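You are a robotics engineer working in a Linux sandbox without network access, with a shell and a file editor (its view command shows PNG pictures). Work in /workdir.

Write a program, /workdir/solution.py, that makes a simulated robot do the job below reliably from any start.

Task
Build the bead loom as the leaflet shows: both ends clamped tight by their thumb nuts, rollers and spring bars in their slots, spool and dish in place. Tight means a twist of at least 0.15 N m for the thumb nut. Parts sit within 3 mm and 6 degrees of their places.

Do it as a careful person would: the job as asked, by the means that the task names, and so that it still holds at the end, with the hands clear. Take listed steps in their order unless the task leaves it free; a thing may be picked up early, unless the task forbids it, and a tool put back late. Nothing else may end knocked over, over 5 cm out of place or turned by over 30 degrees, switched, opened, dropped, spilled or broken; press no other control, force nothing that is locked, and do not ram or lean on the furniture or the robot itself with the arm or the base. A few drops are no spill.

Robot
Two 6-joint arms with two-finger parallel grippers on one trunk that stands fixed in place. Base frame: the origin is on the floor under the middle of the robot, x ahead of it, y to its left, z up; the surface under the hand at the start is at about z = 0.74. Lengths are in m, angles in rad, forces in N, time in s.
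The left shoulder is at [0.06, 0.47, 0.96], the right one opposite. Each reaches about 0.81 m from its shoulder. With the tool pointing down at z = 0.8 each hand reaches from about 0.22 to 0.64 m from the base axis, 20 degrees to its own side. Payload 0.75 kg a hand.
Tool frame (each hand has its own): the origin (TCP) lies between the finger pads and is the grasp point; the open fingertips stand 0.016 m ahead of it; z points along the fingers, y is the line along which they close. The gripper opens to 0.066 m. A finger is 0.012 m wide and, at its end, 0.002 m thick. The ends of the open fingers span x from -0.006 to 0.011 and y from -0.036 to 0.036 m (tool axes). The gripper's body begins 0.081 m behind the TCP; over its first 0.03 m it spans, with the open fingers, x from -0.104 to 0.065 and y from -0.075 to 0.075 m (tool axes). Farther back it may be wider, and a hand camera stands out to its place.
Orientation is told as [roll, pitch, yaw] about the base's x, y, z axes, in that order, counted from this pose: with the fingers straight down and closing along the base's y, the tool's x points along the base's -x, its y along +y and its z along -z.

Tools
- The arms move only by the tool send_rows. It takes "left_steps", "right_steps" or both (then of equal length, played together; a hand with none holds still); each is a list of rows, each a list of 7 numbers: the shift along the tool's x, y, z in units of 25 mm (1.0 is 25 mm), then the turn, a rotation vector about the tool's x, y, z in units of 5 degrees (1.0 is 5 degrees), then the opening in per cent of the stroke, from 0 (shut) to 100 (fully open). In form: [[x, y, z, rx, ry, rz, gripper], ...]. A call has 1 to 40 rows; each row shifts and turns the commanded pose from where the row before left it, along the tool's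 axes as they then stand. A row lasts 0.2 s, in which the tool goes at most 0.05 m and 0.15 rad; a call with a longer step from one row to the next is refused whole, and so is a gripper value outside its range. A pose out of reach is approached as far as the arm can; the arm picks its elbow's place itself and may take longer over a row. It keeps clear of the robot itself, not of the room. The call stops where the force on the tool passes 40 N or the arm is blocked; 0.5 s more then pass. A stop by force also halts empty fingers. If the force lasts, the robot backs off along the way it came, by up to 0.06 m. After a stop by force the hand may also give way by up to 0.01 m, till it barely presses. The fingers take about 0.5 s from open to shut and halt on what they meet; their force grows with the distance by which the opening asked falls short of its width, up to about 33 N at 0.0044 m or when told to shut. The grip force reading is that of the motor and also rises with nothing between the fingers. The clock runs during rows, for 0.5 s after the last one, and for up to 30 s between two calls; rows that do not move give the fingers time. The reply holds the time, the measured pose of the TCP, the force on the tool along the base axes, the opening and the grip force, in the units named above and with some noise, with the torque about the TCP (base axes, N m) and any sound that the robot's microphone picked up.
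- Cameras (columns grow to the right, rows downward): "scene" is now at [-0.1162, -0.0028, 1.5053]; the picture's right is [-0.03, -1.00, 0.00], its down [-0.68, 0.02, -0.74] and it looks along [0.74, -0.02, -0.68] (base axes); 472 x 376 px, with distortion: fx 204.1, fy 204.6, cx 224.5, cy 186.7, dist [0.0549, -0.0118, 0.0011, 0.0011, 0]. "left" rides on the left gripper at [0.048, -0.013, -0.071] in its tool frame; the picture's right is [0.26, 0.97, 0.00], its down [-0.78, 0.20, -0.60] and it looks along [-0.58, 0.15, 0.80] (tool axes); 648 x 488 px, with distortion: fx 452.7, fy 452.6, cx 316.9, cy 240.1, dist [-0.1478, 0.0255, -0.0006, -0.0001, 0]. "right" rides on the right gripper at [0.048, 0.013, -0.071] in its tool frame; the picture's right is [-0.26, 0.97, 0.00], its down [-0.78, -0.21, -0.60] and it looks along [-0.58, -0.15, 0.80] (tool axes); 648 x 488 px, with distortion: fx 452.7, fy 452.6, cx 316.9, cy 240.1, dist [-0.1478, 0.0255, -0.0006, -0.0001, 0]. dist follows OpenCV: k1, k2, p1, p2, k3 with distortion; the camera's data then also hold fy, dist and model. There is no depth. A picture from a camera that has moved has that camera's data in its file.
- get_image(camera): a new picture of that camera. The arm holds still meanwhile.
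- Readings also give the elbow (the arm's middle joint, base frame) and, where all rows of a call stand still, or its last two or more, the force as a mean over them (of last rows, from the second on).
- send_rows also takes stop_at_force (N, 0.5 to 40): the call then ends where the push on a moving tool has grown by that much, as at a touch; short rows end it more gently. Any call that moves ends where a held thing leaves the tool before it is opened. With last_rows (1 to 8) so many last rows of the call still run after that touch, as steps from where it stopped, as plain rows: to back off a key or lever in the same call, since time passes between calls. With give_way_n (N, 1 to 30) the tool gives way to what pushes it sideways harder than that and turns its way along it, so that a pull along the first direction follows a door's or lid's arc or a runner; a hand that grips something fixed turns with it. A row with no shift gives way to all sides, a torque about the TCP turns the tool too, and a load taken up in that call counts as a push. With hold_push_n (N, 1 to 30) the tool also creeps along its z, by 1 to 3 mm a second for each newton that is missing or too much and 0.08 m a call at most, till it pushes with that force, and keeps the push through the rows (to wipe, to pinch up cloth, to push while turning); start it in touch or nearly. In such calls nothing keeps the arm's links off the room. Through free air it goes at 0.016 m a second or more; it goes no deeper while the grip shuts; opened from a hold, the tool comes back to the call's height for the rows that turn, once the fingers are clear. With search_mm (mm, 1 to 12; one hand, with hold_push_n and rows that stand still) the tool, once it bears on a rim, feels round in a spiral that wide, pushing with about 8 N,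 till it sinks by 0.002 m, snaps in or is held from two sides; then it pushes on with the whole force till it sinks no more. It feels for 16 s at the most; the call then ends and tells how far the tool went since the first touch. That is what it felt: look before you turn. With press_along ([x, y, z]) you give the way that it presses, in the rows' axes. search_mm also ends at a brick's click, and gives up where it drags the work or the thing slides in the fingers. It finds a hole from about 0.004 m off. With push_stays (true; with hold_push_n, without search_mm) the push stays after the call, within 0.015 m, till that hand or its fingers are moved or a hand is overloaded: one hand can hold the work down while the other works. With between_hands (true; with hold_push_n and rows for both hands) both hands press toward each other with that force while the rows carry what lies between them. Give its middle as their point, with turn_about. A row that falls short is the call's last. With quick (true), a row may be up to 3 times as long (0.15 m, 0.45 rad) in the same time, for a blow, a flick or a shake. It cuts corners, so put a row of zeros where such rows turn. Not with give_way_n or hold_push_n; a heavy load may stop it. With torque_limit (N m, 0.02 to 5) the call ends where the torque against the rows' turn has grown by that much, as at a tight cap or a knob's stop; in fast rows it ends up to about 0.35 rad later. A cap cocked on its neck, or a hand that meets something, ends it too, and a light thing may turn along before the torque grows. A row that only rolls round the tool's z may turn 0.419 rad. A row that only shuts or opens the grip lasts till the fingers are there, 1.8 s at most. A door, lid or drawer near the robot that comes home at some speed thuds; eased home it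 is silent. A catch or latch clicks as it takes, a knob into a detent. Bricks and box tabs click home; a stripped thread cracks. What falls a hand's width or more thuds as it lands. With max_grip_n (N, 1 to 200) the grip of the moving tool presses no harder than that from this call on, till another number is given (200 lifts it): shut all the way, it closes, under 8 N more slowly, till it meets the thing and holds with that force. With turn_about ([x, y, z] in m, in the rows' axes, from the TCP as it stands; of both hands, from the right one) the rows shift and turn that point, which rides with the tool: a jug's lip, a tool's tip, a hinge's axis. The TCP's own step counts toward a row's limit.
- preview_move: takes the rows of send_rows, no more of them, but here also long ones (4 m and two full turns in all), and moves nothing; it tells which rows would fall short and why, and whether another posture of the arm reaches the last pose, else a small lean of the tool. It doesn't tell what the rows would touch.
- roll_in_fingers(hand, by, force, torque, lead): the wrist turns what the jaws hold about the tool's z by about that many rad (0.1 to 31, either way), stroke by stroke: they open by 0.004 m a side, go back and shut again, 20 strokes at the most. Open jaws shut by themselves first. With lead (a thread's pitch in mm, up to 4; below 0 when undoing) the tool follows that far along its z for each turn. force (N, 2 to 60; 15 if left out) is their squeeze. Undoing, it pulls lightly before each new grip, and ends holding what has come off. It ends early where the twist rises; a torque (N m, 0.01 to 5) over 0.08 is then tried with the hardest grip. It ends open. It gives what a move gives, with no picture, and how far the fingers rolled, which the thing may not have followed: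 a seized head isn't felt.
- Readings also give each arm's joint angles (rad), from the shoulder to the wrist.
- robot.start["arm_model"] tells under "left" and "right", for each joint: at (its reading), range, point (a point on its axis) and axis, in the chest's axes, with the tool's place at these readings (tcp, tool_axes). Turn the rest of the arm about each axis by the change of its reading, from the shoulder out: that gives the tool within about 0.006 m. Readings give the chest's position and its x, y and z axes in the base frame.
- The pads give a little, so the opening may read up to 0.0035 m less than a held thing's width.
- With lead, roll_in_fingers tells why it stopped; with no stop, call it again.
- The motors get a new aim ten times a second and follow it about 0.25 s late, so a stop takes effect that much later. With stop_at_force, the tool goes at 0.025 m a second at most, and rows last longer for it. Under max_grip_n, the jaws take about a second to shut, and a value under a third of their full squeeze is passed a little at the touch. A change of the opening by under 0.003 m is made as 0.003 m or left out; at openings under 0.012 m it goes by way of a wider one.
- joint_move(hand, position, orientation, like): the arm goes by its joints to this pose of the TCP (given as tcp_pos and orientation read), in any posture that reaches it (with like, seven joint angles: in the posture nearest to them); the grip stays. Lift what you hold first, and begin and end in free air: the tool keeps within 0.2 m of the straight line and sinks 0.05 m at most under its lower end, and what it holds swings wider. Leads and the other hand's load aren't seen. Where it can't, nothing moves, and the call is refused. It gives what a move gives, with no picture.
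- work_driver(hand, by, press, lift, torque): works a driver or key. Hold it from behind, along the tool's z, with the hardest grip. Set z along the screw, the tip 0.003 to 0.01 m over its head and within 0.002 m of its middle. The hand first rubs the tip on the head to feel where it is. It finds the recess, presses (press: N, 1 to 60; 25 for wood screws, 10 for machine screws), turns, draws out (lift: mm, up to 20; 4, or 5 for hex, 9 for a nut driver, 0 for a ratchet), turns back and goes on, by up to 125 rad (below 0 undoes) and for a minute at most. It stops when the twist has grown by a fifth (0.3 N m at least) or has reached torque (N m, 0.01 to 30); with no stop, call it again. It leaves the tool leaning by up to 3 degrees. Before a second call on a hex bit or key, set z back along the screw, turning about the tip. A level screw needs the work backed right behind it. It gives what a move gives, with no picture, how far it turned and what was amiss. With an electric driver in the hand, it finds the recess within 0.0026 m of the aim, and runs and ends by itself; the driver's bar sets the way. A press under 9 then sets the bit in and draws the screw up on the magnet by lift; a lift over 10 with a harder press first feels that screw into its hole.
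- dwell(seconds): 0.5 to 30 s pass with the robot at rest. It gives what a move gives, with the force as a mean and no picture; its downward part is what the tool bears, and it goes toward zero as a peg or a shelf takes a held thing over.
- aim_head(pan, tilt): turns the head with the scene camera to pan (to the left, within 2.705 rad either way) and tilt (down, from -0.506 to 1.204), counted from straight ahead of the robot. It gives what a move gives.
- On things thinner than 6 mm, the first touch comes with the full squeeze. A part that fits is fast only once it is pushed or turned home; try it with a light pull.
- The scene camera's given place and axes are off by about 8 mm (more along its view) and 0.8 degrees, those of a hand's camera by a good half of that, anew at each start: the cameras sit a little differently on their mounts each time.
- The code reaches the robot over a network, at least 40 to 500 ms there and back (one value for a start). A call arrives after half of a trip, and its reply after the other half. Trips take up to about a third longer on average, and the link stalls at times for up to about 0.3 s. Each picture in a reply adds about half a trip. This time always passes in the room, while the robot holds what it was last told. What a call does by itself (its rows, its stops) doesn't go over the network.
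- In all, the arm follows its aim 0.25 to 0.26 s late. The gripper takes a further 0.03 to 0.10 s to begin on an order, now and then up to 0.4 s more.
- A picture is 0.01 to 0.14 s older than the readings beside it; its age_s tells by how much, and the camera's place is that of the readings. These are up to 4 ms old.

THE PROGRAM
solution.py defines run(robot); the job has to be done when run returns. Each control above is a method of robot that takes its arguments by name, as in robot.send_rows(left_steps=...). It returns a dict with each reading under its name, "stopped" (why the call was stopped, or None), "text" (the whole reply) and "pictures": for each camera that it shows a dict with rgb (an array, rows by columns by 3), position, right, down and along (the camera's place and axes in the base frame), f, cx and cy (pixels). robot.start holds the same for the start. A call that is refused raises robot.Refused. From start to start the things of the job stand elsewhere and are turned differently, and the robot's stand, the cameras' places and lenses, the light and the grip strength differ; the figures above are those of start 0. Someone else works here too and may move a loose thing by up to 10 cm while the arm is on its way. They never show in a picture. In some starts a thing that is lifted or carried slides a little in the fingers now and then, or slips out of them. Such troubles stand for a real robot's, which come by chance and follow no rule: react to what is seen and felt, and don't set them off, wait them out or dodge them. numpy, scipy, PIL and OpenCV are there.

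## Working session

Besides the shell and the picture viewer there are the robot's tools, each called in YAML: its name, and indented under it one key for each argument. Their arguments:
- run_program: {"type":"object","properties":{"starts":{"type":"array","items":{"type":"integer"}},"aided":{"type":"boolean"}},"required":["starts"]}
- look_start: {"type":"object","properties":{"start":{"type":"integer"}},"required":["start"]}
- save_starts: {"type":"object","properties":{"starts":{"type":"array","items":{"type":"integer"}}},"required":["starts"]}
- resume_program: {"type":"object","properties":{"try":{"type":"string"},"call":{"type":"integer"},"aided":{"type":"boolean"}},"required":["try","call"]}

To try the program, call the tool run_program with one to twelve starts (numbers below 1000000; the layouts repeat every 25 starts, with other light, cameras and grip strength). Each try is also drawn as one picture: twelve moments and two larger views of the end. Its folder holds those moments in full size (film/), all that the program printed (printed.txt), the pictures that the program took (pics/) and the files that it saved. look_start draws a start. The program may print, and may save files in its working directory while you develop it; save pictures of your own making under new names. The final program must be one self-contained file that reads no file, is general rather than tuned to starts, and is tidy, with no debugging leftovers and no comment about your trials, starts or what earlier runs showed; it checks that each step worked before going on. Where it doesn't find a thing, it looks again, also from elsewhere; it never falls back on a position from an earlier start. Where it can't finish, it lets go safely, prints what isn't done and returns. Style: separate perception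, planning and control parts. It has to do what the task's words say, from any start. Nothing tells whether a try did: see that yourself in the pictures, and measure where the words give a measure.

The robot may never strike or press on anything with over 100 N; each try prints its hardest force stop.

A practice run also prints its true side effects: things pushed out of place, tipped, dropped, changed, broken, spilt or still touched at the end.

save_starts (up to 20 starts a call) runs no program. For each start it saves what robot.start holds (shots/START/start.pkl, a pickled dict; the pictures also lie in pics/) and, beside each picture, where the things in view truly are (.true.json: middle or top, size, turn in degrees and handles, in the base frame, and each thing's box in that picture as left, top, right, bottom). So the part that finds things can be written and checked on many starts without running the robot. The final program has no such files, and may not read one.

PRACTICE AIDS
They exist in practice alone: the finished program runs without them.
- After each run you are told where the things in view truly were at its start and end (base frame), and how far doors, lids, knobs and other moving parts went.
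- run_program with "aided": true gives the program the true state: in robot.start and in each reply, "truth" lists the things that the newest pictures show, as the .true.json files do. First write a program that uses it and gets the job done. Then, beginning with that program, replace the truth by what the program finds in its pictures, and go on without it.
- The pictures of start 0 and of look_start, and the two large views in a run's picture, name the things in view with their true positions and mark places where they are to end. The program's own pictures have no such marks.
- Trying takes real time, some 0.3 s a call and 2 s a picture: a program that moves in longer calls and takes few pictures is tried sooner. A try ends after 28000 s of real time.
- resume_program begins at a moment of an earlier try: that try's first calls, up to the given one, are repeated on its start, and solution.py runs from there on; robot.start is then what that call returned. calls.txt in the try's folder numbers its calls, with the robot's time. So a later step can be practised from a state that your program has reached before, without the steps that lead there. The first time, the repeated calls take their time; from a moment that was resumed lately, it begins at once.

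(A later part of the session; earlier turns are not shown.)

View /workdir/runs/041_start217/film.png

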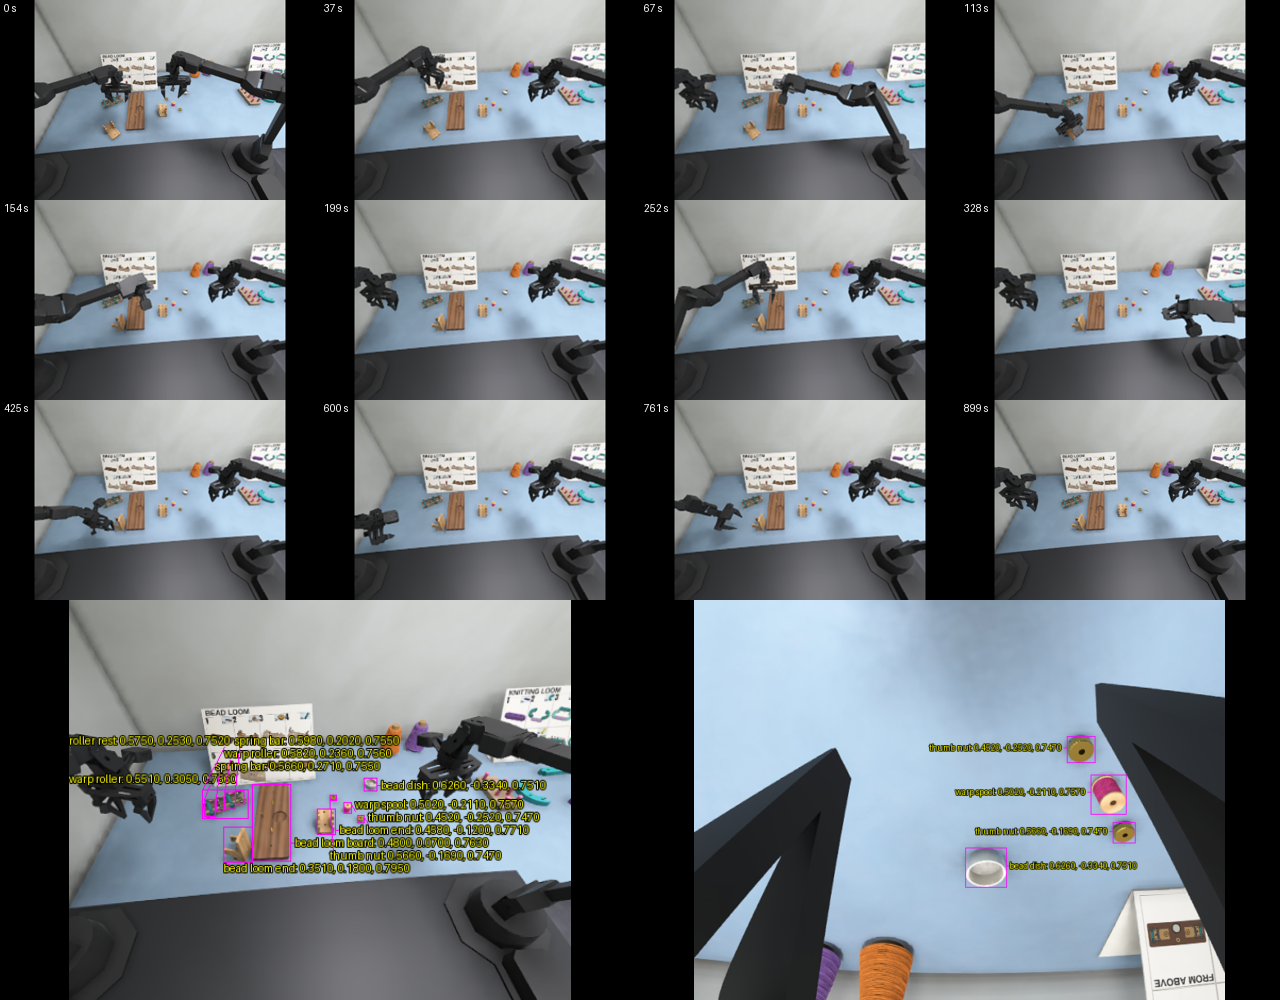

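```bash
cd /workdir; cp solution.py final_041.py; cp -r src src_bak_041; cat src/4_planning.py; grep -v "send_rows$\|get_image$" runs/041_start217/calls.txt | cut -c1-150
```

```text
# ---------------------------------------------------------------------------------------------
# Planning: grips, free paths, viewpoints and the next move
# ---------------------------------------------------------------------------------------------

LOWEST = np.array([-2.4, -1.0, 0.38, -2.4, 0.25, -2.85])
HIGHEST = np.array([2.4, 1.405, 2.7, 2.4, 2.12, 2.85])
EASE = np.array([0.3, 0.12, 0.35, 1.2, 0.25, 0.4])
UPRIGHT_REACH = 0.56
SWING = 0.41
PADS = np.array([3.2 * MM, 0, 0])
PLATFORM = (0.18, 0.85)


class Setback(Exception):
    """A step didn't work out."""


def strain(joints):
    """0 for an easy posture, more toward the joints' limits, endless beyond them."""
    room = np.minimum(joints - LOWEST, HIGHEST - joints)
    cost = (np.maximum(0, 1 - room / EASE) ** 2).sum(-1) + 0.1 * joints[..., 3] ** 2 + 0.01 * joints[..., 5] ** 2
    return np.where(room.min(-1) < 0, np.inf, cost)


class Grip:
    """The tool's pose on a part: the pads meet the point, depth behind their tips, leaning about
    the line along which they close. Risk is the cost of a grip with which the part would swivel
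    in the fingers if it missed its seat."""

    def __init__(self, point, depth, lean=0, yaw=0, sideways=3.4, cost=0.0, risk=0.0):
        self.local = (shift(*np.multiply(point, MM)) @ spin(yaw * DEG * Z) @ spin(-lean * DEG * Y)
                      @ pose(TOOL_DOWN) @ shift(-sideways * MM, 0, (depth - 16) * MM))
        self.cost, self.risk = cost + min(1.5, (lean / 45) ** 2) + 0.3 * (lean < 0), risk


LEANS, FROM_BELOW = (-90, -45, -30, -15, 0, 10, 20, 28, 35, 40, 45, 50, 55, 90), (-133, 138)
ROD_GRIPS = [Grip((along, 0, 0), depth, lean, cost=abs(along) / 20 + (5 - depth) / 2) for depth in (5, 2.5)
             for along, lean in ((0, 0), (3, 8), (-3, -8), (6, 15), (-6, -15), (9, 22), (11, 28))]
ROD_GRIPS += [Grip((along, 0, 0), 3.5, lean, cost=abs(along) / 12, risk=6)
              for along in (-33, -16, 16, 33) for lean in (-30, -15, 0, 15, 30)]
END_STANCES = list(itertools.product((-15, 0, 12, 24, 35), (0, 180)))
GRIPS = {"end": [Grip((-33, 0, 6.5), 3.5, *stance) for stance in END_STANCES]
         + [Grip((12, 0, 30), 5, *stance, risk=6) for stance in END_STANCES],
         "nut": [Grip((0, 0, 10.5), 3, lean, sideways=3.4 if lean else 2) for lean in LEANS]
         + [Grip((0, 0, 7.5), 2.3, lean, sideways=3.8 - 2.6 * np.sign(lean)) for lean in FROM_BELOW],
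         "spool": [Grip((0, 0, 21), 4, lean) for lean in LEANS],
         "dish": [Grip((0, 0, 15), 3.5, lean) for lean in LEANS] + [Grip((0, 0, 8), 3.5, lean) for lean in FROM_BELOW],
         "roller": ROD_GRIPS, "bar": ROD_GRIPS}
WIDTHS = {"end": 0.0577, "nut": 0.0257, "spool": 0.027, "dish": 0.0498, "roller": 0.016, "bar": 0.0108}

# The poses in which each kind looks the same.
TURNS = [spin(angle * DEG * Z) for angle in range(0, 360, 10)]
ROLLS = [spin(angle * DEG * X) @ spin(yaw * Z) for angle in range(-36, 37, 9) for yaw in (0, np.pi)]
ALIKE = {"end": np.eye(4)[None], "nut": np.array(TURNS), "dish": np.array(TURNS),
         "spool": np.vstack([TURNS, TURNS @ shift(0, 0, 34 * MM) @ UPSIDE_DOWN]),
         "roller": np.array(ROLLS), "bar": np.array(ROLLS)}


def uprightness(kind, frame):
    """1 for a part the right way up, 0 on its side and -1 upside down."""
    return (frame @ ALIKE[kind])[:, 2, 2].max()


def toppled(thing):
    return uprightness(thing.kind, levelled(thing)) < 0.7


def opening_for(kind):
    """How far the fingers are open on their way to and from a part."""
    return min(FULL_OPENING, WIDTHS[kind] + (9 if kind in RODS else 12) * MM)


def hand_bodies(tool, width):
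    return [(fingers(width), tool), (HOUSING, tool)]


def separation(first, first_frame, second, second_frame, enough):
    """A lower bound on the distance between two shapes, exact only where it is under enough."""
    between = inverse(first_frame) @ second_frame
    apart = np.linalg.norm(carry(between, second.middle) - first.middle) - first.radius - second.radius
    if apart > enough:
        return apart
    return min(first.gap(carry(between, second.probes)).min(), second.gap(carry(inverse(between), first.probes)).min())


def clearance(world, bodies, ignored=(), enough=0.025, table=True):
    """How far the bodies, as (shape, pose) pairs, stay from everything else."""
    gaps = [enough]
    for shape, frame in bodies:
        points = carry(frame, shape.hull)
        gaps += [world.clutter.gap(points).min(), (points[:, ::2] - PLATFORM).max(1).min()]
        gaps += [points[:, 2].min() - TABLE] * table
        gaps += [separation(thing.shape, thing.frame, shape, frame, enough)
                 for thing in world.things if thing not in ignored]
    return min(gaps)


def crowding(gap):
    return 1.5 * max(0, 1 - gap / (10 * MM)) ** 2 if gap > MM else np.inf


def cheapest(costs, surcharge, most=40):
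    """The least total and its index, where the surcharge is only worked out for promising entries."""
    best = np.inf, None
    for index in np.argsort(costs)[:most]:
        if costs[index] >= best[0]:
            break
        best = min(best, (costs[index] + surcharge(index), index), key=lambda entry: entry[0])
    return best


def plan_stance(world, arm, thing, frame, local, rise=0.035):
    """The cost of holding a thing at a frame with the tool at local, and the best look-alike frame."""
    frames = frame @ ALIKE[thing.kind]
    tools = frames @ local
    above = arm.calibration.joints(raised(tools, rise))
    costs = strain(arm.calibration.joints(tools)) + 3 * tools[:, 2, 1] ** 2
    costs[(above[:, 2] < 0.2) | (tools[:, 2, 2] > -0.45)] = np.inf

    def surcharge(index):
        bodies = hand_bodies(tools[index], opening_for(thing.kind))
        if separation(thing.shape, frames[index], *bodies[1], MM) < MM:
            return np.inf
        return crowding(clearance(world, bodies, [thing], table=not arm.held))

    cost, index = cheapest(costs, surcharge)
    return cost, None if index is None else frames[index]


class Move:
    """One arm takes a thing with a grip and puts it on a seat."""

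    def __init__(self, cost=np.inf, arm=None, thing=None, grip=None, seat=None):
        self.cost, self.arm, self.thing, self.grip, self.seat = cost, arm, thing, grip, seat


def best_of(moves):
    return min(moves, key=lambda move: move.cost, default=Move())


def grips_at(world, arm, thing, frame):
    """The cost of each grip with which the arm can hold a thing at a frame."""
    costs = {grip: plan_stance(world, arm, thing, frame, grip.local)[0] for grip in GRIPS[thing.kind]}
    return {grip: cost for grip, cost in costs.items() if cost < np.inf}


def link(world, arm, thing, seat, known, frame):
    """The best move onto a seat, given the grips' costs at one of its ends and the frame at the other."""
    grips = list(known)
    costs = [known[grip] + grip.cost + grip.risk * bool(seat.host) for grip in grips]
    cost, index = cheapest(costs, lambda index: plan_stance(world, arm, thing, frame, grips[index].local)[0])
    reach = max(0, np.linalg.norm(seat.frame[:2, 3] - arm.kinematics.shoulder[:2]) - 0.35)
    return Move() if index is None else Move(cost + reach, arm, thing, grips[index], seat)


def table_spots(world, thing, first, second, spacing=0.02, sideways=False, count=10):
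    """Free places on the table within the reach of two arms, the likeliest first. On them the
    thing stands upright, or if sideways also lies on its side."""
    lies = [lie for lie in LIES[thing.kind] if uprightness(thing.kind, lie) > 0.7 - sideways]
    places = np.mgrid[0.22:0.68:0.015, -0.42:0.42:0.015].reshape(2, -1).T
    spans = [np.linalg.norm(places - arm.kinematics.shoulder[:2], axis=1) for arm in (first, second)]
    costs = 12 * np.maximum(0, spans[0] - 0.55) + 40 * np.maximum(0, spans[1] - 0.55)
    costs += np.linalg.norm(places - world.board.frame[:2, 3], axis=1)
    points = np.c_[places, np.full(len(places), TABLE + 5 * MM)]
    rooms = [other.shape.gap(carry(inverse(other.frame), points)) for other in world.things if other is not thing]
    room = np.min(rooms + [world.clutter.gap(points), places[:, 0] - PLATFORM[0]], 0) - WIDTHS[thing.kind] / 2
    costs += np.where(room < 0.012, np.inf, 25 * np.maximum(0, 0.045 - room))
    for _ in range(count):
        place = places[costs.argmin()]
        if costs.min() == np.inf:
            break
        costs[np.linalg.norm(places - place, axis=1) < spacing] = np.inf
        for lie in lies:
            frame = shift(*place, TABLE - carry(lie, thing.shape.hull)[:, 2].min()) @ lie
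            if clearance(world, [(thing.shape, frame)], [thing], table=False) > 0.012:
                yield Seat(thing.kind, None, frame, 8 * MM)


def plan_spot(world, arm):
    """Where the arm best puts down what it holds."""
    spots = list(table_spots(world, arm.held, arm, arm, sideways=True))
    if not spots:
        raise Setback(f"no free place for the {arm.held.kind}")
    return min(spots, key=lambda spot: plan_stance(world, arm, arm.held, spot.frame, inverse(arm.hold))[0] + 9 * toppled(spot))


def plan_move(world, arms, things, seats):
    """The best way to get one of the things toward one of the seats: straight there, or else to
    a spot on the table where it can be taken anew."""
    takes = {(arm, thing): grips_at(world, arm, thing, levelled(thing)) for arm in arms for thing in things}
    best = best_of(link(world, arm, thing, seat, takes[arm, thing], seat.frame) for arm, thing in takes for seat in seats)
    puts, detour = functools.lru_cache(None)(lambda arm, seat: grips_at(world, arm, things[0], seat.frame)), 4.5
    for (spacing, bearable), (first, thing), second in itertools.product(((0.02, 4), (0.06, 8)), takes, arms):
        if best.cost < bearable or not takes[first, thing] or not any(puts(second, seat) for seat in seats):
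            continue
        for spot in table_spots(world, thing, first, second, spacing, toppled(thing)):
            move = link(world, first, thing, spot, takes[first, thing], spot.frame)
            move.cost += detour - 80 * clearance(world, [(thing.shape, spot.frame)], [thing], table=False)
            if move.cost < best.cost:
                move.cost += min(link(world, second, thing, seat, puts(second, seat), spot.frame).cost for seat in seats)
                best = best_of([best, move])
    return best


def plan_righting(world, arms, thing):
    """The best way to get a toppled part upright on the table. One that is upside down takes two
    moves, and lies on its side between them."""
    return best_of(plan_move(world, [arm], [thing], list(table_spots(world, thing, arm, arm, 0.06))) for arm in arms)


def plan_tightening(arms, nut):
    """The arm that turns a nut best, and its tool's pose on the nut's seat. The fingers stand
    across the loom, and swing to either side short of the end's posts."""
    options = [(arm, Grip((0, 0, 10.5), 4.5, yaw=yaw, sideways=PADS[0] / MM).local) for arm in arms for yaw in (0, 180)]
    swings = np.array([spin(angle * Z) for angle in (-SWING, SWING)])
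    costs = [strain(arm.calibration.joints(nut.seat.frame @ local @ swings)).max() for arm, local in options]
    return options[np.argmin(costs)] if min(costs) < np.inf else None


def between(start, end, share):
    return nudge(start, share * offset(start, end))


def plan_slide(world, arms, worth, wanted=()):
    """Where to slide the board, held by a mounted end, so that the arm beside the rack reaches all
    its seats from above, the other reaches its middle, and the wanted parts lie clear of it. Gives the arm
    that slides, the end, its grip and the board's new pose, or None if no slide gains enough to be worth it."""
    board, riders = world.board, [world.board] + world.riders(world.board)
    rack = (world.all("rack") + [board])[0].frame[:2, 3]
    near, far = sorted((arm.kinematics.shoulder[:2] for arm in arms), key=lambda place: np.linalg.norm(place - rack))
    steps = np.mgrid[-0.18:0.181:0.015, -0.24:0.241:0.015, -60:61:7.5].reshape(3, -1).T * [1, 1, DEG]
    middles, yaws = board.frame[:2, 3] + steps[:, :2], yaw_of(board.frame) + steps[:, 2]
    seats = middles[:, None] + np.array([-0.125, 0.125])[:, None] * np.c_[np.cos(yaws), np.sin(yaws)][:, None]
    costs = 40 * np.maximum(0, np.linalg.norm(seats - near, axis=2) - UPRIGHT_REACH).sum(1)
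    costs += 8 * np.maximum(0, np.linalg.norm(middles - far, axis=1) - 0.66)
    for part in wanted:
        if part.middle[2] < TABLE + 18 * MM:
            points = Rotation.from_rotvec(-yaws[:, None] * Z).apply(np.c_[part.middle[:2] - middles, 0 * yaws])
            costs += 50 * np.maximum(0, 0.045 - board.shape.gap(points))
    travel = np.linalg.norm(steps * [1, 1, 0.1], axis=1)
    present = costs[travel.argmin()]
    if present < worth or not world.seated("end"):
        return None
    loom = [(rider.shape, inverse(board.frame) @ rider.frame) for rider in riders]
    least = min(0.02, clearance(world, [(shape, board.frame @ local) for shape, local in loom], riders, table=False))
    takes = {(arm, end, grip): cost + grip.cost for arm in arms for end in world.seated("end")
             for grip, cost in grips_at(world, arm, end, end.frame).items()}

    def stations(index):
        goal = level(*middles[index], board.frame[2, 3], yaws[index])
        return np.array([between(board.frame, goal, share) for share in (1, 0.75, 0.5, 0.25)])

    def grip_costs(frames):
        return {(arm, end, grip): cost + strain(arm.calibration.joints(frames @ end.seat.local @ grip.local)).max()
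                for (arm, end, grip), cost in takes.items()}

    def surcharge(index):
        frames, gaps = stations(index), []
        cost = 0.2 * min(grip_costs(frames).values(), default=np.inf)
        for frame in frames[:4 * (cost < np.inf)]:
            gaps.append(clearance(world, [(shape, frame @ local) for shape, local in loom], riders, 0.04, False))
            if gaps[-1] < least - MM:
                return np.inf
        return cost + 15 * (0.04 - max(gaps[:1], default=0))

    cost, index = cheapest(costs + 2 * travel, surcharge, 2500)
    if cost > present - worth / 2:
        return None
    grips = grip_costs(stations(index))
    return *min(grips, key=grips.get), stations(index)[0]


def plan_path(world, arm, goal):
    """Postures from the arm's own to the goal, over an arch that is just high enough."""
    def gap(joints):
        tool = arm.calibration.tool(joints)
        bodies = hand_bodies(tool, arm.width) + ([(arm.held.shape, tool @ arm.hold)] if arm.held else [])
        return clearance(world, bodies, [arm.held])

    start, best = arm.joints, (-np.inf, None)
    count = int(np.abs(goal - start) @ [30, 30, 20, 10, 10, 5]) + 3
    line = np.linspace(start, goal, count)
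    ends = gap(start), gap(goal)
    for lift in (0, 0.04, 0.08, 0.13, 0.2, 0.3, 0.45):
        ceiling = max(start[1], goal[1]) - lift
        arch = line.copy()
        arch[:, 1] = np.minimum(line[:, 1], ceiling) if lift < 0.1 else line[:, 1] - lift
        arch[:, 4] = np.clip(line[:, 4] + (line[:, 1] - arch[:, 1]) * np.cos(line[:, 3]), LOWEST[4], HIGHEST[4])
        needs = np.minimum(0.022, np.minimum(*(end + 0.01 * np.arange(count)[::way] for end, way in zip(ends, (1, -1)))))
        spare = min(gap(joints) - need for joints, need in zip(arch, needs))
        if spare > best[0] + MM:
            best = spare, [arch, line[-1:]] if lift else [line]
        if spare > -MM:
            break
    return best[1]


# A line of sight, in the camera's axes, that passes clear of the fingers.
SIGHT = unit(np.array([0.03, -0.22, 1.0]))


def aimed(arm, rotation, point, span):
    """The tool's pose with this orientation from which its camera has a point in clear sight."""
    return pose(rotation, point - rotation @ carry(arm.calibration.mount, span * SIGHT))


def plan_view(world, arm, point, span, rotation=None, used=()):
    """A posture from which to look at a point: near a given orientation of the tool, or else
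    unlike the postures used before. None if there is none."""
    rotations = [turn(yaw * DEG * Z) @ turn(-lean * DEG * Y) @ turn(roll * DEG * X) @ TOOL_DOWN
                 for yaw in range(0, 360, 20) for lean in (-30, -15, 0, 15, 30) for roll in (-20, 0, 20)]
    if rotation is not None:
        rotations += [rotation @ turn(lean * DEG * Y) for lean in range(-12, 13, 3)]
    tools = np.array([aimed(arm, each, point, span) for each in rotations])
    joints = arm.calibration.joints(tools)
    costs = strain(joints)
    if rotation is None:
        steepness = -(tools[:, :3, :3] @ arm.calibration.mount[:3, :3] @ SIGHT)[:, 2]
        costs += 4 * (1 - steepness) ** 2 + 0.1 * np.linalg.norm(joints - arm.joints, axis=1)
        costs += sum(2 * np.exp(-np.linalg.norm((joints - each) * [2, 2, 2, 2, 2, 0.7], axis=1) ** 2) for each in used)
    else:
        costs = 0.1 * costs + np.linalg.norm(tools[:, :3, :3] - rotation, axis=(1, 2))
    _, index = cheapest(costs, lambda index: 2 * crowding(clearance(world, hand_bodies(tools[index], FULL_OPENING)) / 2.5))
    return None if index is None else joints[index]


def plan_peek(world, arm, seat, tool):
    """A posture near the tool's pose, and turned alike, from which the seat's host shows well past
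    the thing in the hand. None if there is none."""
    view = copy.copy(arm.view)
    view.place(arm.calibration, fingers(arm.width))
    fitter = world.fitter(view, seat.host.kind, seat.host)
    fitter.blockers = [(shape, frame) for shape, frame in fitter.blockers if frame is not arm.held.frame]
    free = view.clear & ~view.silhouette(arm.held.shape, view.tool @ arm.hold, 0)
    fitter.mask = cv2.erode(free.astype(np.uint8), np.ones((45, 45), np.uint8)) > 0
    steps = np.mgrid[-0.125:0.13:0.025, -0.125:0.13:0.025, 0:0.11:0.05].reshape(3, -1).T
    tools = np.array([shift(*step) @ tool for step in steps])
    joints = arm.calibration.joints(tools)

    def surcharge(index):
        view.camera = tools[index] @ arm.calibration.mount
        bodies = hand_bodies(tools[index], arm.width) + [(arm.held.shape, tools[index] @ arm.hold)]
        if clearance(world, bodies, [arm.held]) < 0.015:
            return np.inf
        return fitter.doubt(seat.host.frame, seat.frame[:3, 3]) / MM

    _, index = cheapest(2.5 * np.linalg.norm(steps, axis=1) + 0.1 * strain(joints), surcharge, len(steps))
    return None if index is None else joints[index]
1 0.8 s joint_move
3 4.1 s joint_move
70 127.2 s joint_move
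109 222.1 s joint_move
149 335.2 s joint_move
171 409.5 s joint_move
192 482.6 s joint_move
213 555.4 s joint_move
235 628.1 s joint_move
254 681.8 s joint_move
275 742.6 s joint_move
296 821.7 s joint_move
317 895.5 s joint_move
```

```bash
cd /workdir; cat src/3_perception.py | sed -n 1,330p
```

```text
# ---------------------------------------------------------------------------------------------
# Perception: pictures, model fitting and the calibration of the arms
# ---------------------------------------------------------------------------------------------

# Warmth and greenness of each paint as against the table, and their spreads.
PAINTS = {"table": (0.0, 0.0, 0.11, 0.06), "walnut": (0.88, -0.015, 0.3, 0.05),
          "beech": (0.85, 0.045, 0.33, 0.055), "card": (0.6, 0.015, 0.2, 0.06),
          "brass": (1.25, 0.32, 0.6, 0.19), "yarn": (0.72, -1.0, 0.45, 0.75),
          "china": (0.31, 0.005, 0.18, 0.05), "teal": (-0.58, 0.36, 0.42, 0.2),
          "steel": (0.25, -0.005, 0.17, 0.07)}
MARGIN = np.array([30, 22])


class View:
    """An undistorted picture of a hand camera."""

    def __init__(self, picture):
        height, width = picture["rgb"].shape[:2]
        self.focal = picture["f"]
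        self.size = np.array([width, height]) + 2 * MARGIN
        self.centre = np.array([picture["cx"], picture["cy"]]) + MARGIN
        lens = np.array([[picture["f"], 0, picture["cx"]], [0, picture["fy"], picture["cy"]], [0, 0, 1]])
        ideal = np.array([[self.focal, 0, self.centre[0]], [0, self.focal, self.centre[1]], [0, 0, 1]])
        columns, rows = cv2.initUndistortRectifyMap(lens, np.array(picture["dist"], float), None, ideal,
                                                    tuple(map(int, self.size)), cv2.CV_32FC1)
        rgb = cv2.remap(picture["rgb"], columns, rows, cv2.INTER_CUBIC, borderMode=cv2.BORDER_REPLICATE)
        self.image = cv2.GaussianBlur(rgb.astype(np.float32), (0, 0), 0.6)
        inside = (columns > 2) & (columns < width - 3) & (rows > 2) & (rows < height - 3)
        self.covered = np.pad(inside[3:-3, 3:-3], 3)
        self.clear = self.covered
        red, green, blue = np.moveaxis(np.log(cv2.GaussianBlur(self.image, (0, 0), 0.9) + 2), 2, 0)
        self.warmth, self.greenness = red - blue, green - (red + blue) / 2
        self.glare = self.image[..., 0] > 245
        left, _, right = np.linalg.svd(np.array([picture["right"], picture["down"], picture["along"]]).T)
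        self.told = self.camera = pose(left @ right, picture["position"])
        self.hand = self.joints = self.tool = self.gripper = None
        self.tint, self.maps = (0.0, 0.0), {}

    def place(self, calibration, gripper):
        """Works out where the camera truly was, and masks the fingers."""
        self.tool, self.gripper = calibration.tool(self.joints), gripper
        self.camera = self.tool @ calibration.mount
        self.clear = self.covered & ~self.silhouette(gripper, self.tool, 4)

    def silhouette(self, shape, frame, grown):
        mask = np.zeros(self.covered.shape, np.uint8)
        for corners in shape.corners:
            points = carry(inverse(self.camera) @ frame, corners)
            if points[:, 2].min() < 4 * MM:
                points = np.linspace(points[:, None], points[None], 12).reshape(-1, 3)
                points = points[points[:, 2] > 4 * MM]
            if len(points) > 2:
                pixels = self.focal * points[:, :2] / points[:, 2:] + self.centre
                cv2.fillConvexPoly(mask, cv2.convexHull(pixels.astype(np.int32)), 1)
        return cv2.dilate(mask, np.ones((2 * grown + 1,) * 2, np.uint8)) > 0

    def table_tint(self):
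        """The table's colour in this camera: it is the bluest large thing in sight."""
        light = self.image.mean(2)
        lit = self.clear & (light >= np.percentile(light[self.clear], 25))
        table = lit & (self.warmth < np.percentile(self.warmth[lit], 10) + 0.13)
        return np.median(self.warmth[table]), np.median(self.greenness[table])

    def paint(self, name):
        """How well each pixel matches a paint, from 0 to 1."""
        if name not in self.maps:
            warm, green, warm_spread, green_spread = PAINTS[name]
            off = (((self.warmth - self.tint[0] - warm) / warm_spread) ** 2
                   + ((self.greenness - self.tint[1] - green) / green_spread) ** 2)
            self.maps[name] = (1 / (1 + off ** 3)).astype(np.float32)
        return self.maps[name]

    def pixels(self, points):
        seen = carry(inverse(self.camera), points)
        return self.focal * seen[..., :2] / np.maximum(seen[..., 2:], 1e-4) + self.centre

    def ground(self, pixels, height):
        """Where the lines of sight through these pixels meet a level plane."""
        flat = (np.asarray(pixels, float) - self.centre) / self.focal
        rays = np.concatenate([flat, np.ones(flat.shape[:-1] + (1,))], -1) @ self.camera[:3, :3].T
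        return self.camera[:3, 3] + rays * (height - self.camera[2, 3]) / np.minimum(rays[..., 2:], -1e-3)

    def look_up(self, layer, pixels):
        index = np.clip(np.round(pixels), 0, self.size - 1).astype(int)
        return layer[index[..., 1], index[..., 0]]

    def find_edges(self, pixels, normals, reach, paint):
        """For each pixel the offset along its normal of the likeliest edge, and its strength."""
        steps = np.arange(-reach - 3, reach + 3.01, 0.5)

        def profile(layer, sideways):
            grid = (pixels + sideways * normals[:, ::-1] * [1, -1])[:, None] + steps[:, None] * normals[:, None]
            return cv2.remap(layer, grid.astype(np.float32), None, cv2.INTER_LINEAR,
                             borderMode=cv2.BORDER_REPLICATE)

        colours = sum(profile(self.image, sideways) for sideways in (-1.5, 0, 1.5)) / 3
        change = colours[:, 2:] - colours[:, :-2]
        light = change.mean(2, keepdims=True)
        strength = cv2.GaussianBlur(np.sqrt((light ** 2).sum(2) + 2 * ((change - light) ** 2).sum(2)), (5, 1), 1)
        before, here, after = strength[:, 2:-4], strength[:, 3:-3], strength[:, 4:-2]
        painted = profile(paint, 0)
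        sides = painted[:, :-8], painted[:, 8:]
        liking = 0.4 + 0.3 * np.maximum(*sides) + 0.6 * np.abs(sides[0] - sides[1])
        steps = steps[4:-4]
        merit = ((here >= before) & (here > after)) * np.sqrt(here) * liking * np.exp(-(steps / reach) ** 2)
        best = np.arange(len(pixels)), merit.argmax(1)
        curve = np.minimum(before[best] - 2 * here[best] + after[best], -1e-6)
        found = merit[best] > 0
        return found * (steps[best[1]] + 0.25 * (before[best] - after[best]) / curve), found * here[best]


class Guess:
    """An expected pose with its spread: three shifts and three turns along the given axes."""

    def __init__(self, frame, shifts, turns, axes=None):
        self.frame = frame
        self.spread = np.r_[np.broadcast_to(shifts, 3), np.broadcast_to(turns, 3)]
        self.axes = np.kron(np.eye(2), np.eye(3) if axes is None else axes)
        self.information = self.axes @ np.diag(self.spread ** -2) @ self.axes.T

    def narrow(self, match, good):
        """Takes in a fit if it is good, allowing for the error in its camera's place."""
        if match.merit > good:
            self.frame, self.information = match.frame, self.information + match.information / 16


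def resting(frame, sideways, yaw, slack=1.0):
    """A guess for a thing that rests on something level."""
    return Guess(frame, (sideways, sideways, 0.5 * MM * slack), (0.25 * DEG * slack, 0.25 * DEG * slack, yaw))


class Match:
    """A fitted pose: the share of edges that agree, of paint that agrees, and of the thing in sight,
    and the number of edge points that it rests on."""

    def __init__(self, frame, edges=0.0, paint=0.0, sight=0.0, count=0, information=None):
        self.frame, self.edges, self.paint, self.sight = frame, edges, paint, sight
        self.count, self.information = count, information
        self.merit = edges * min(1.0, 0.2 + 1.3 * paint) * min(1.0, max((sight / 0.5) ** 0.25, (count / 250) ** 0.15))


def edge_weight(count):
    """Each edge point is good to 0.3 px, but many of them are worth no more than forty."""
    return 11 * 40 / max(40, count)


class Fitter:
    """Fits one shape in one view. Blockers are (shape, pose) pairs that may stand in front of it."""

    def __init__(self, view, shape, blockers=(), held=False):
        self.view, self.shape = view, shape
        self.blockers = list(blockers) + [(view.gripper, view.tool)] * held
        self.mask = view.covered if held else view.clear
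        paints = set(shape.skin_paints) & set(PAINTS)
        self.paint = np.max([view.paint(name) for name in paints] or [np.ones_like(view.warmth)], 0)
        self.chance = np.random.default_rng(0)

    def in_sight(self, points):
        free = self.view.look_up(self.mask, self.view.pixels(points))
        eye = self.view.camera[:3, 3]
        for shape, frame in self.blockers:
            middle, rays = carry(frame, shape.middle) - eye, unit(points - eye)
            near = free & (np.linalg.norm(np.cross(rays, middle), axis=1) < shape.radius)
            if near.any():
                back = inverse(frame)
                free[near] = ~shape.hides(carry(back, points[near]), carry(back, eye))
        return free

    def outline(self, frame):
        """The edge points in sight, their pixels and normals, and their share of all that face the camera."""
        points, along = self.shape.contour(carry(inverse(frame), self.view.camera[:3, 3]))
        free = self.in_sight(carry(frame, points))
        points, along = points[free], along[free]
        pixels = self.view.pixels(carry(frame, points))
        normals = unit(self.view.pixels(carry(frame, points + 1e-4 * along)) - pixels)[:, ::-1] * [-1, 1]
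        return points, pixels, normals, free.mean()

    def slopes(self, points, normals, pivot):
        """How the points' pixels move along the normals as the thing shifts and turns about a pivot."""
        seen = carry(inverse(self.view.camera), points)
        slope = np.c_[normals, -(normals * seen[:, :2]).sum(1) / seen[:, 2]] * self.view.focal / seen[:, 2:]
        slope = slope @ self.view.camera[:3, :3].T
        return np.c_[slope, np.cross(points - pivot, slope)]

    def doubt(self, frame, point):
        """How far off a fit in this view may leave the thing near a point."""
        points, _, normals, _ = self.outline(frame)
        slopes = self.slopes(carry(frame, points), normals, point)
        information = slopes.T @ slopes * edge_weight(len(points)) / 16
        variances = np.diag(np.linalg.inv(information + resting(frame, 5 * MM, 3 * DEG, 2).information))
        return np.sqrt(variances @ [1, 1, 0.3, 0, 0, 0.04 ** 2])

    def refine(self, frame, guess, reaches):
        """Robust Gauss-Newton on the edges, searched within a shrinking reach in pixels."""
        for reach in reaches:
            points, pixels, normals, sight = self.outline(frame)
            if len(points) < 15:
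                return Match(frame)
            offsets, strength = self.view.find_edges(pixels, normals, reach, self.paint)
            targets, trust = pixels + offsets[:, None] * normals, np.clip((strength - 2) / 5, 0, 1)
            for _ in range(4):
                errors = ((targets - self.view.pixels(carry(frame, points))) * normals).sum(1)
                weights = trust / (1 + (errors / (0.3 * reach)) ** 2) ** 2 * edge_weight(len(points))
                slopes = self.slopes(carry(frame, points), normals, frame[:3, 3])
                information = slopes.T @ (slopes * weights[:, None])
                pull = slopes.T @ (weights * errors) + guess.information @ offset(frame, guess.frame)
                frame = nudge(frame, np.linalg.solve(information + guess.information, pull))
        return Match(frame, np.mean(trust * (np.abs(errors) < 1.2)), self.painted(frame), sight, len(points), information)

    def painted(self, frame):
        """The share of the visible skin that has its own paint, or glare in its stead."""
        view, skin, paints = self.view, carry(frame, self.shape.skin), self.shape.skin_paints
        free = self.in_sight(skin) & ~self.shape.hides(self.shape.skin, carry(inverse(frame), view.camera[:3, 3]))
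        pixels = {name: view.pixels(skin[free & (paints == name)]) for name in set(paints) & set(PAINTS)}
        shares = [np.maximum(view.look_up(view.paint(name), at), view.look_up(view.glare, at)) for name, at in pixels.items()]
        return float(np.concatenate(shares).mean()) if shares and free.any() else 1.0

    def rough(self, guess, count):
        """The few distinct poses that cover most of the paint, from samples that close in on them."""
        view, skin = self.view, self.shape.skin[:200]
        evidence = cv2.GaussianBlur((1.3 * self.paint - 0.7 * view.paint("table") - 0.3) * view.clear, (0, 0), 1.5)
        eye = view.camera[:3, 3]

        def cover(moves):
            turns = (Rotation.from_rotvec(moves[:, 3:]).as_matrix() @ guess.frame[:3, :3]).swapaxes(1, 2)
            points = skin @ turns + (guess.frame[:3, 3] + moves[:, :3])[:, None]
            rays = points - eye
            areas = np.abs((self.shape.skin_normals[:200] @ turns * rays).sum(2)) / (rays ** 2).sum(2) ** 1.5
            return points, areas

        whole = cover(np.zeros((1, 6)))[1].sum()
        steps = self.chance.normal(size=(800, 6))
        scales = np.minimum(1, np.r_[[self.shape.radius] * 3, [1] * 3] / guess.spread)
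        for scale in (0.5, 0.35, 0.25, 0.15, 0.1, 0.06, 0):
            moves = (steps * guess.spread) @ guess.axes.T
            points, areas = cover(moves)
            merit = (view.look_up(evidence, view.pixels(points)) * areas).sum(1) / whole - 0.01 * (steps ** 2).sum(1)
            best = []
            while len(best) < count and merit.max() > -np.inf:
                best.append(merit.argmax())
                apart = np.linalg.norm(points[:, :20] - points[best[-1], :20], axis=2).mean(1)
                merit[apart < 0.2 * self.shape.radius] = -np.inf
            kept = np.repeat(steps[best], 80, 0)
            noise = self.chance.normal(size=kept.shape) * self.chance.uniform(0.2, 1.2, (len(kept), 1))
            steps = np.vstack([steps[best], kept + scale * scales * noise])
        return [nudge(guess.frame, moves[index]) for index in best]

    def match(self, guess, tries=4, enough=0.7):
        """The best fit near a guess."""
        span = guess.spread[:3].max() + guess.spread[3:].max() * self.shape.radius * 0.3
        size = self.view.focal / np.linalg.norm(guess.frame[:3, 3] - self.view.camera[:3, 3])
        widest = size * min(1.5 * span, 0.2 * self.shape.radius)
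        reaches = [reach for reach in (24, 18, 13, 9) if reach < widest] + [6, 4, 3, 2, 2]
        best = self.refine(guess.frame, guess, reaches)
        if best.merit < enough and tries:
            for frame in self.rough(guess, tries):
                best = max(best, self.refine(frame, guess, reaches), key=lambda match: match.merit)
        for _ in range(2 * tries):
            if not 0.1 < best.merit < enough:
                break
            most = np.r_[[0.04 * self.shape.radius + MM] * 3, [3 * DEG] * 3]
            jolt = guess.axes @ (np.minimum(guess.spread, most) * self.chance.normal(size=6))
            again = self.refine(nudge(best.frame, jolt), guess, reaches[-7:])
            best = max(best, again, key=lambda match: match.merit)
        return best


def find_mount(view, told):
    """The camera's place on the gripper, from the outline of the open fingers; None if unclear."""
    view.camera = told
    fitter, guess = Fitter(view, fingers(FULL_OPENING)), Guess(np.eye(4), 6 * MM, 0.4 * DEG)
    for _ in range(30):
        match = fitter.refine(shift(*fitter.chance.normal(0, 4 * MM, 3)), guess, (30, 20, 12, 8, 5, 3, 2))
        if match.edges > 0.9:
            return inverse(match.frame) @ told
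    return None


class Calibration:
    """Where one arm's tool and camera truly are, given what its motors read."""

    # Joint offsets, shift and tilt of the shoulder, shift and turn of the camera.
    SPREAD = np.r_[[1.1 * DEG] * 3, [3 * DEG] * 3, [4 * MM] * 3, [0.15 * DEG] * 2, [0.3 * MM] * 3, [0.2 * DEG] * 3]

    def __init__(self, hand, mount):
        self.kinematics = Kinematics(hand)
        self.first_mount = mount
        self.assume(np.zeros(len(self.SPREAD)))

    def assume(self, scaled):
        self.scaled, values = scaled, scaled * self.SPREAD
        self.offsets, shoulder = values[:6], shift(*self.kinematics.shoulder)
        self.base = nudge(shoulder, np.r_[values[6:11], 0]) @ inverse(shoulder)
        self.mount = nudge(self.first_mount, values[11:])

    def remount(self, mount):
        self.first_mount = mount
        self.assume(self.scaled)

    def tool(self, joints):
        return self.base @ self.kinematics.forward(joints + self.offsets)

    def joints(self, tools):
        return self.kinematics.solve(inverse(self.base) @ tools) - self.offsets


class Sighting:
    """A free fit of a thing that lay level at a known height; equal keys mean it lay unmoved."""

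    def __init__(self, view, match, key, height):
        self.hand, self.joints, self.key, self.height = view.hand, view.joints, key, height
        self.frame, self.seen = match.frame, inverse(view.camera) @ match.frame
        lever = np.eye(6)
        lever[:3, 3:] = np.cross(np.eye(3), match.frame[:3, 3] - view.camera[:3, 3]).T
        wobble = lever @ np.diag(np.square([0.2 * MM] * 3 + [0.07 * DEG] * 3)) @ lever.T
        self.weight = np.linalg.cholesky(np.linalg.inv(np.linalg.inv(match.information) + wobble)).T


def calibrate(calibrations, sightings):
    """Adjusts the calibrations till the sightings agree; returns the sightings' misfits."""
    keys = {sighting.key: sighting.frame for sighting in sightings}
    count = len(Calibration.SPREAD)

    def misfits(values):
        for index, hand in enumerate(HANDS):
            calibrations[hand].assume(values[count * index:][:count].copy())
        places = dict(zip(keys, values[2 * count:].reshape(-1, 3) * [MM, MM, DEG]))
        errors = [values[:2 * count]]
```

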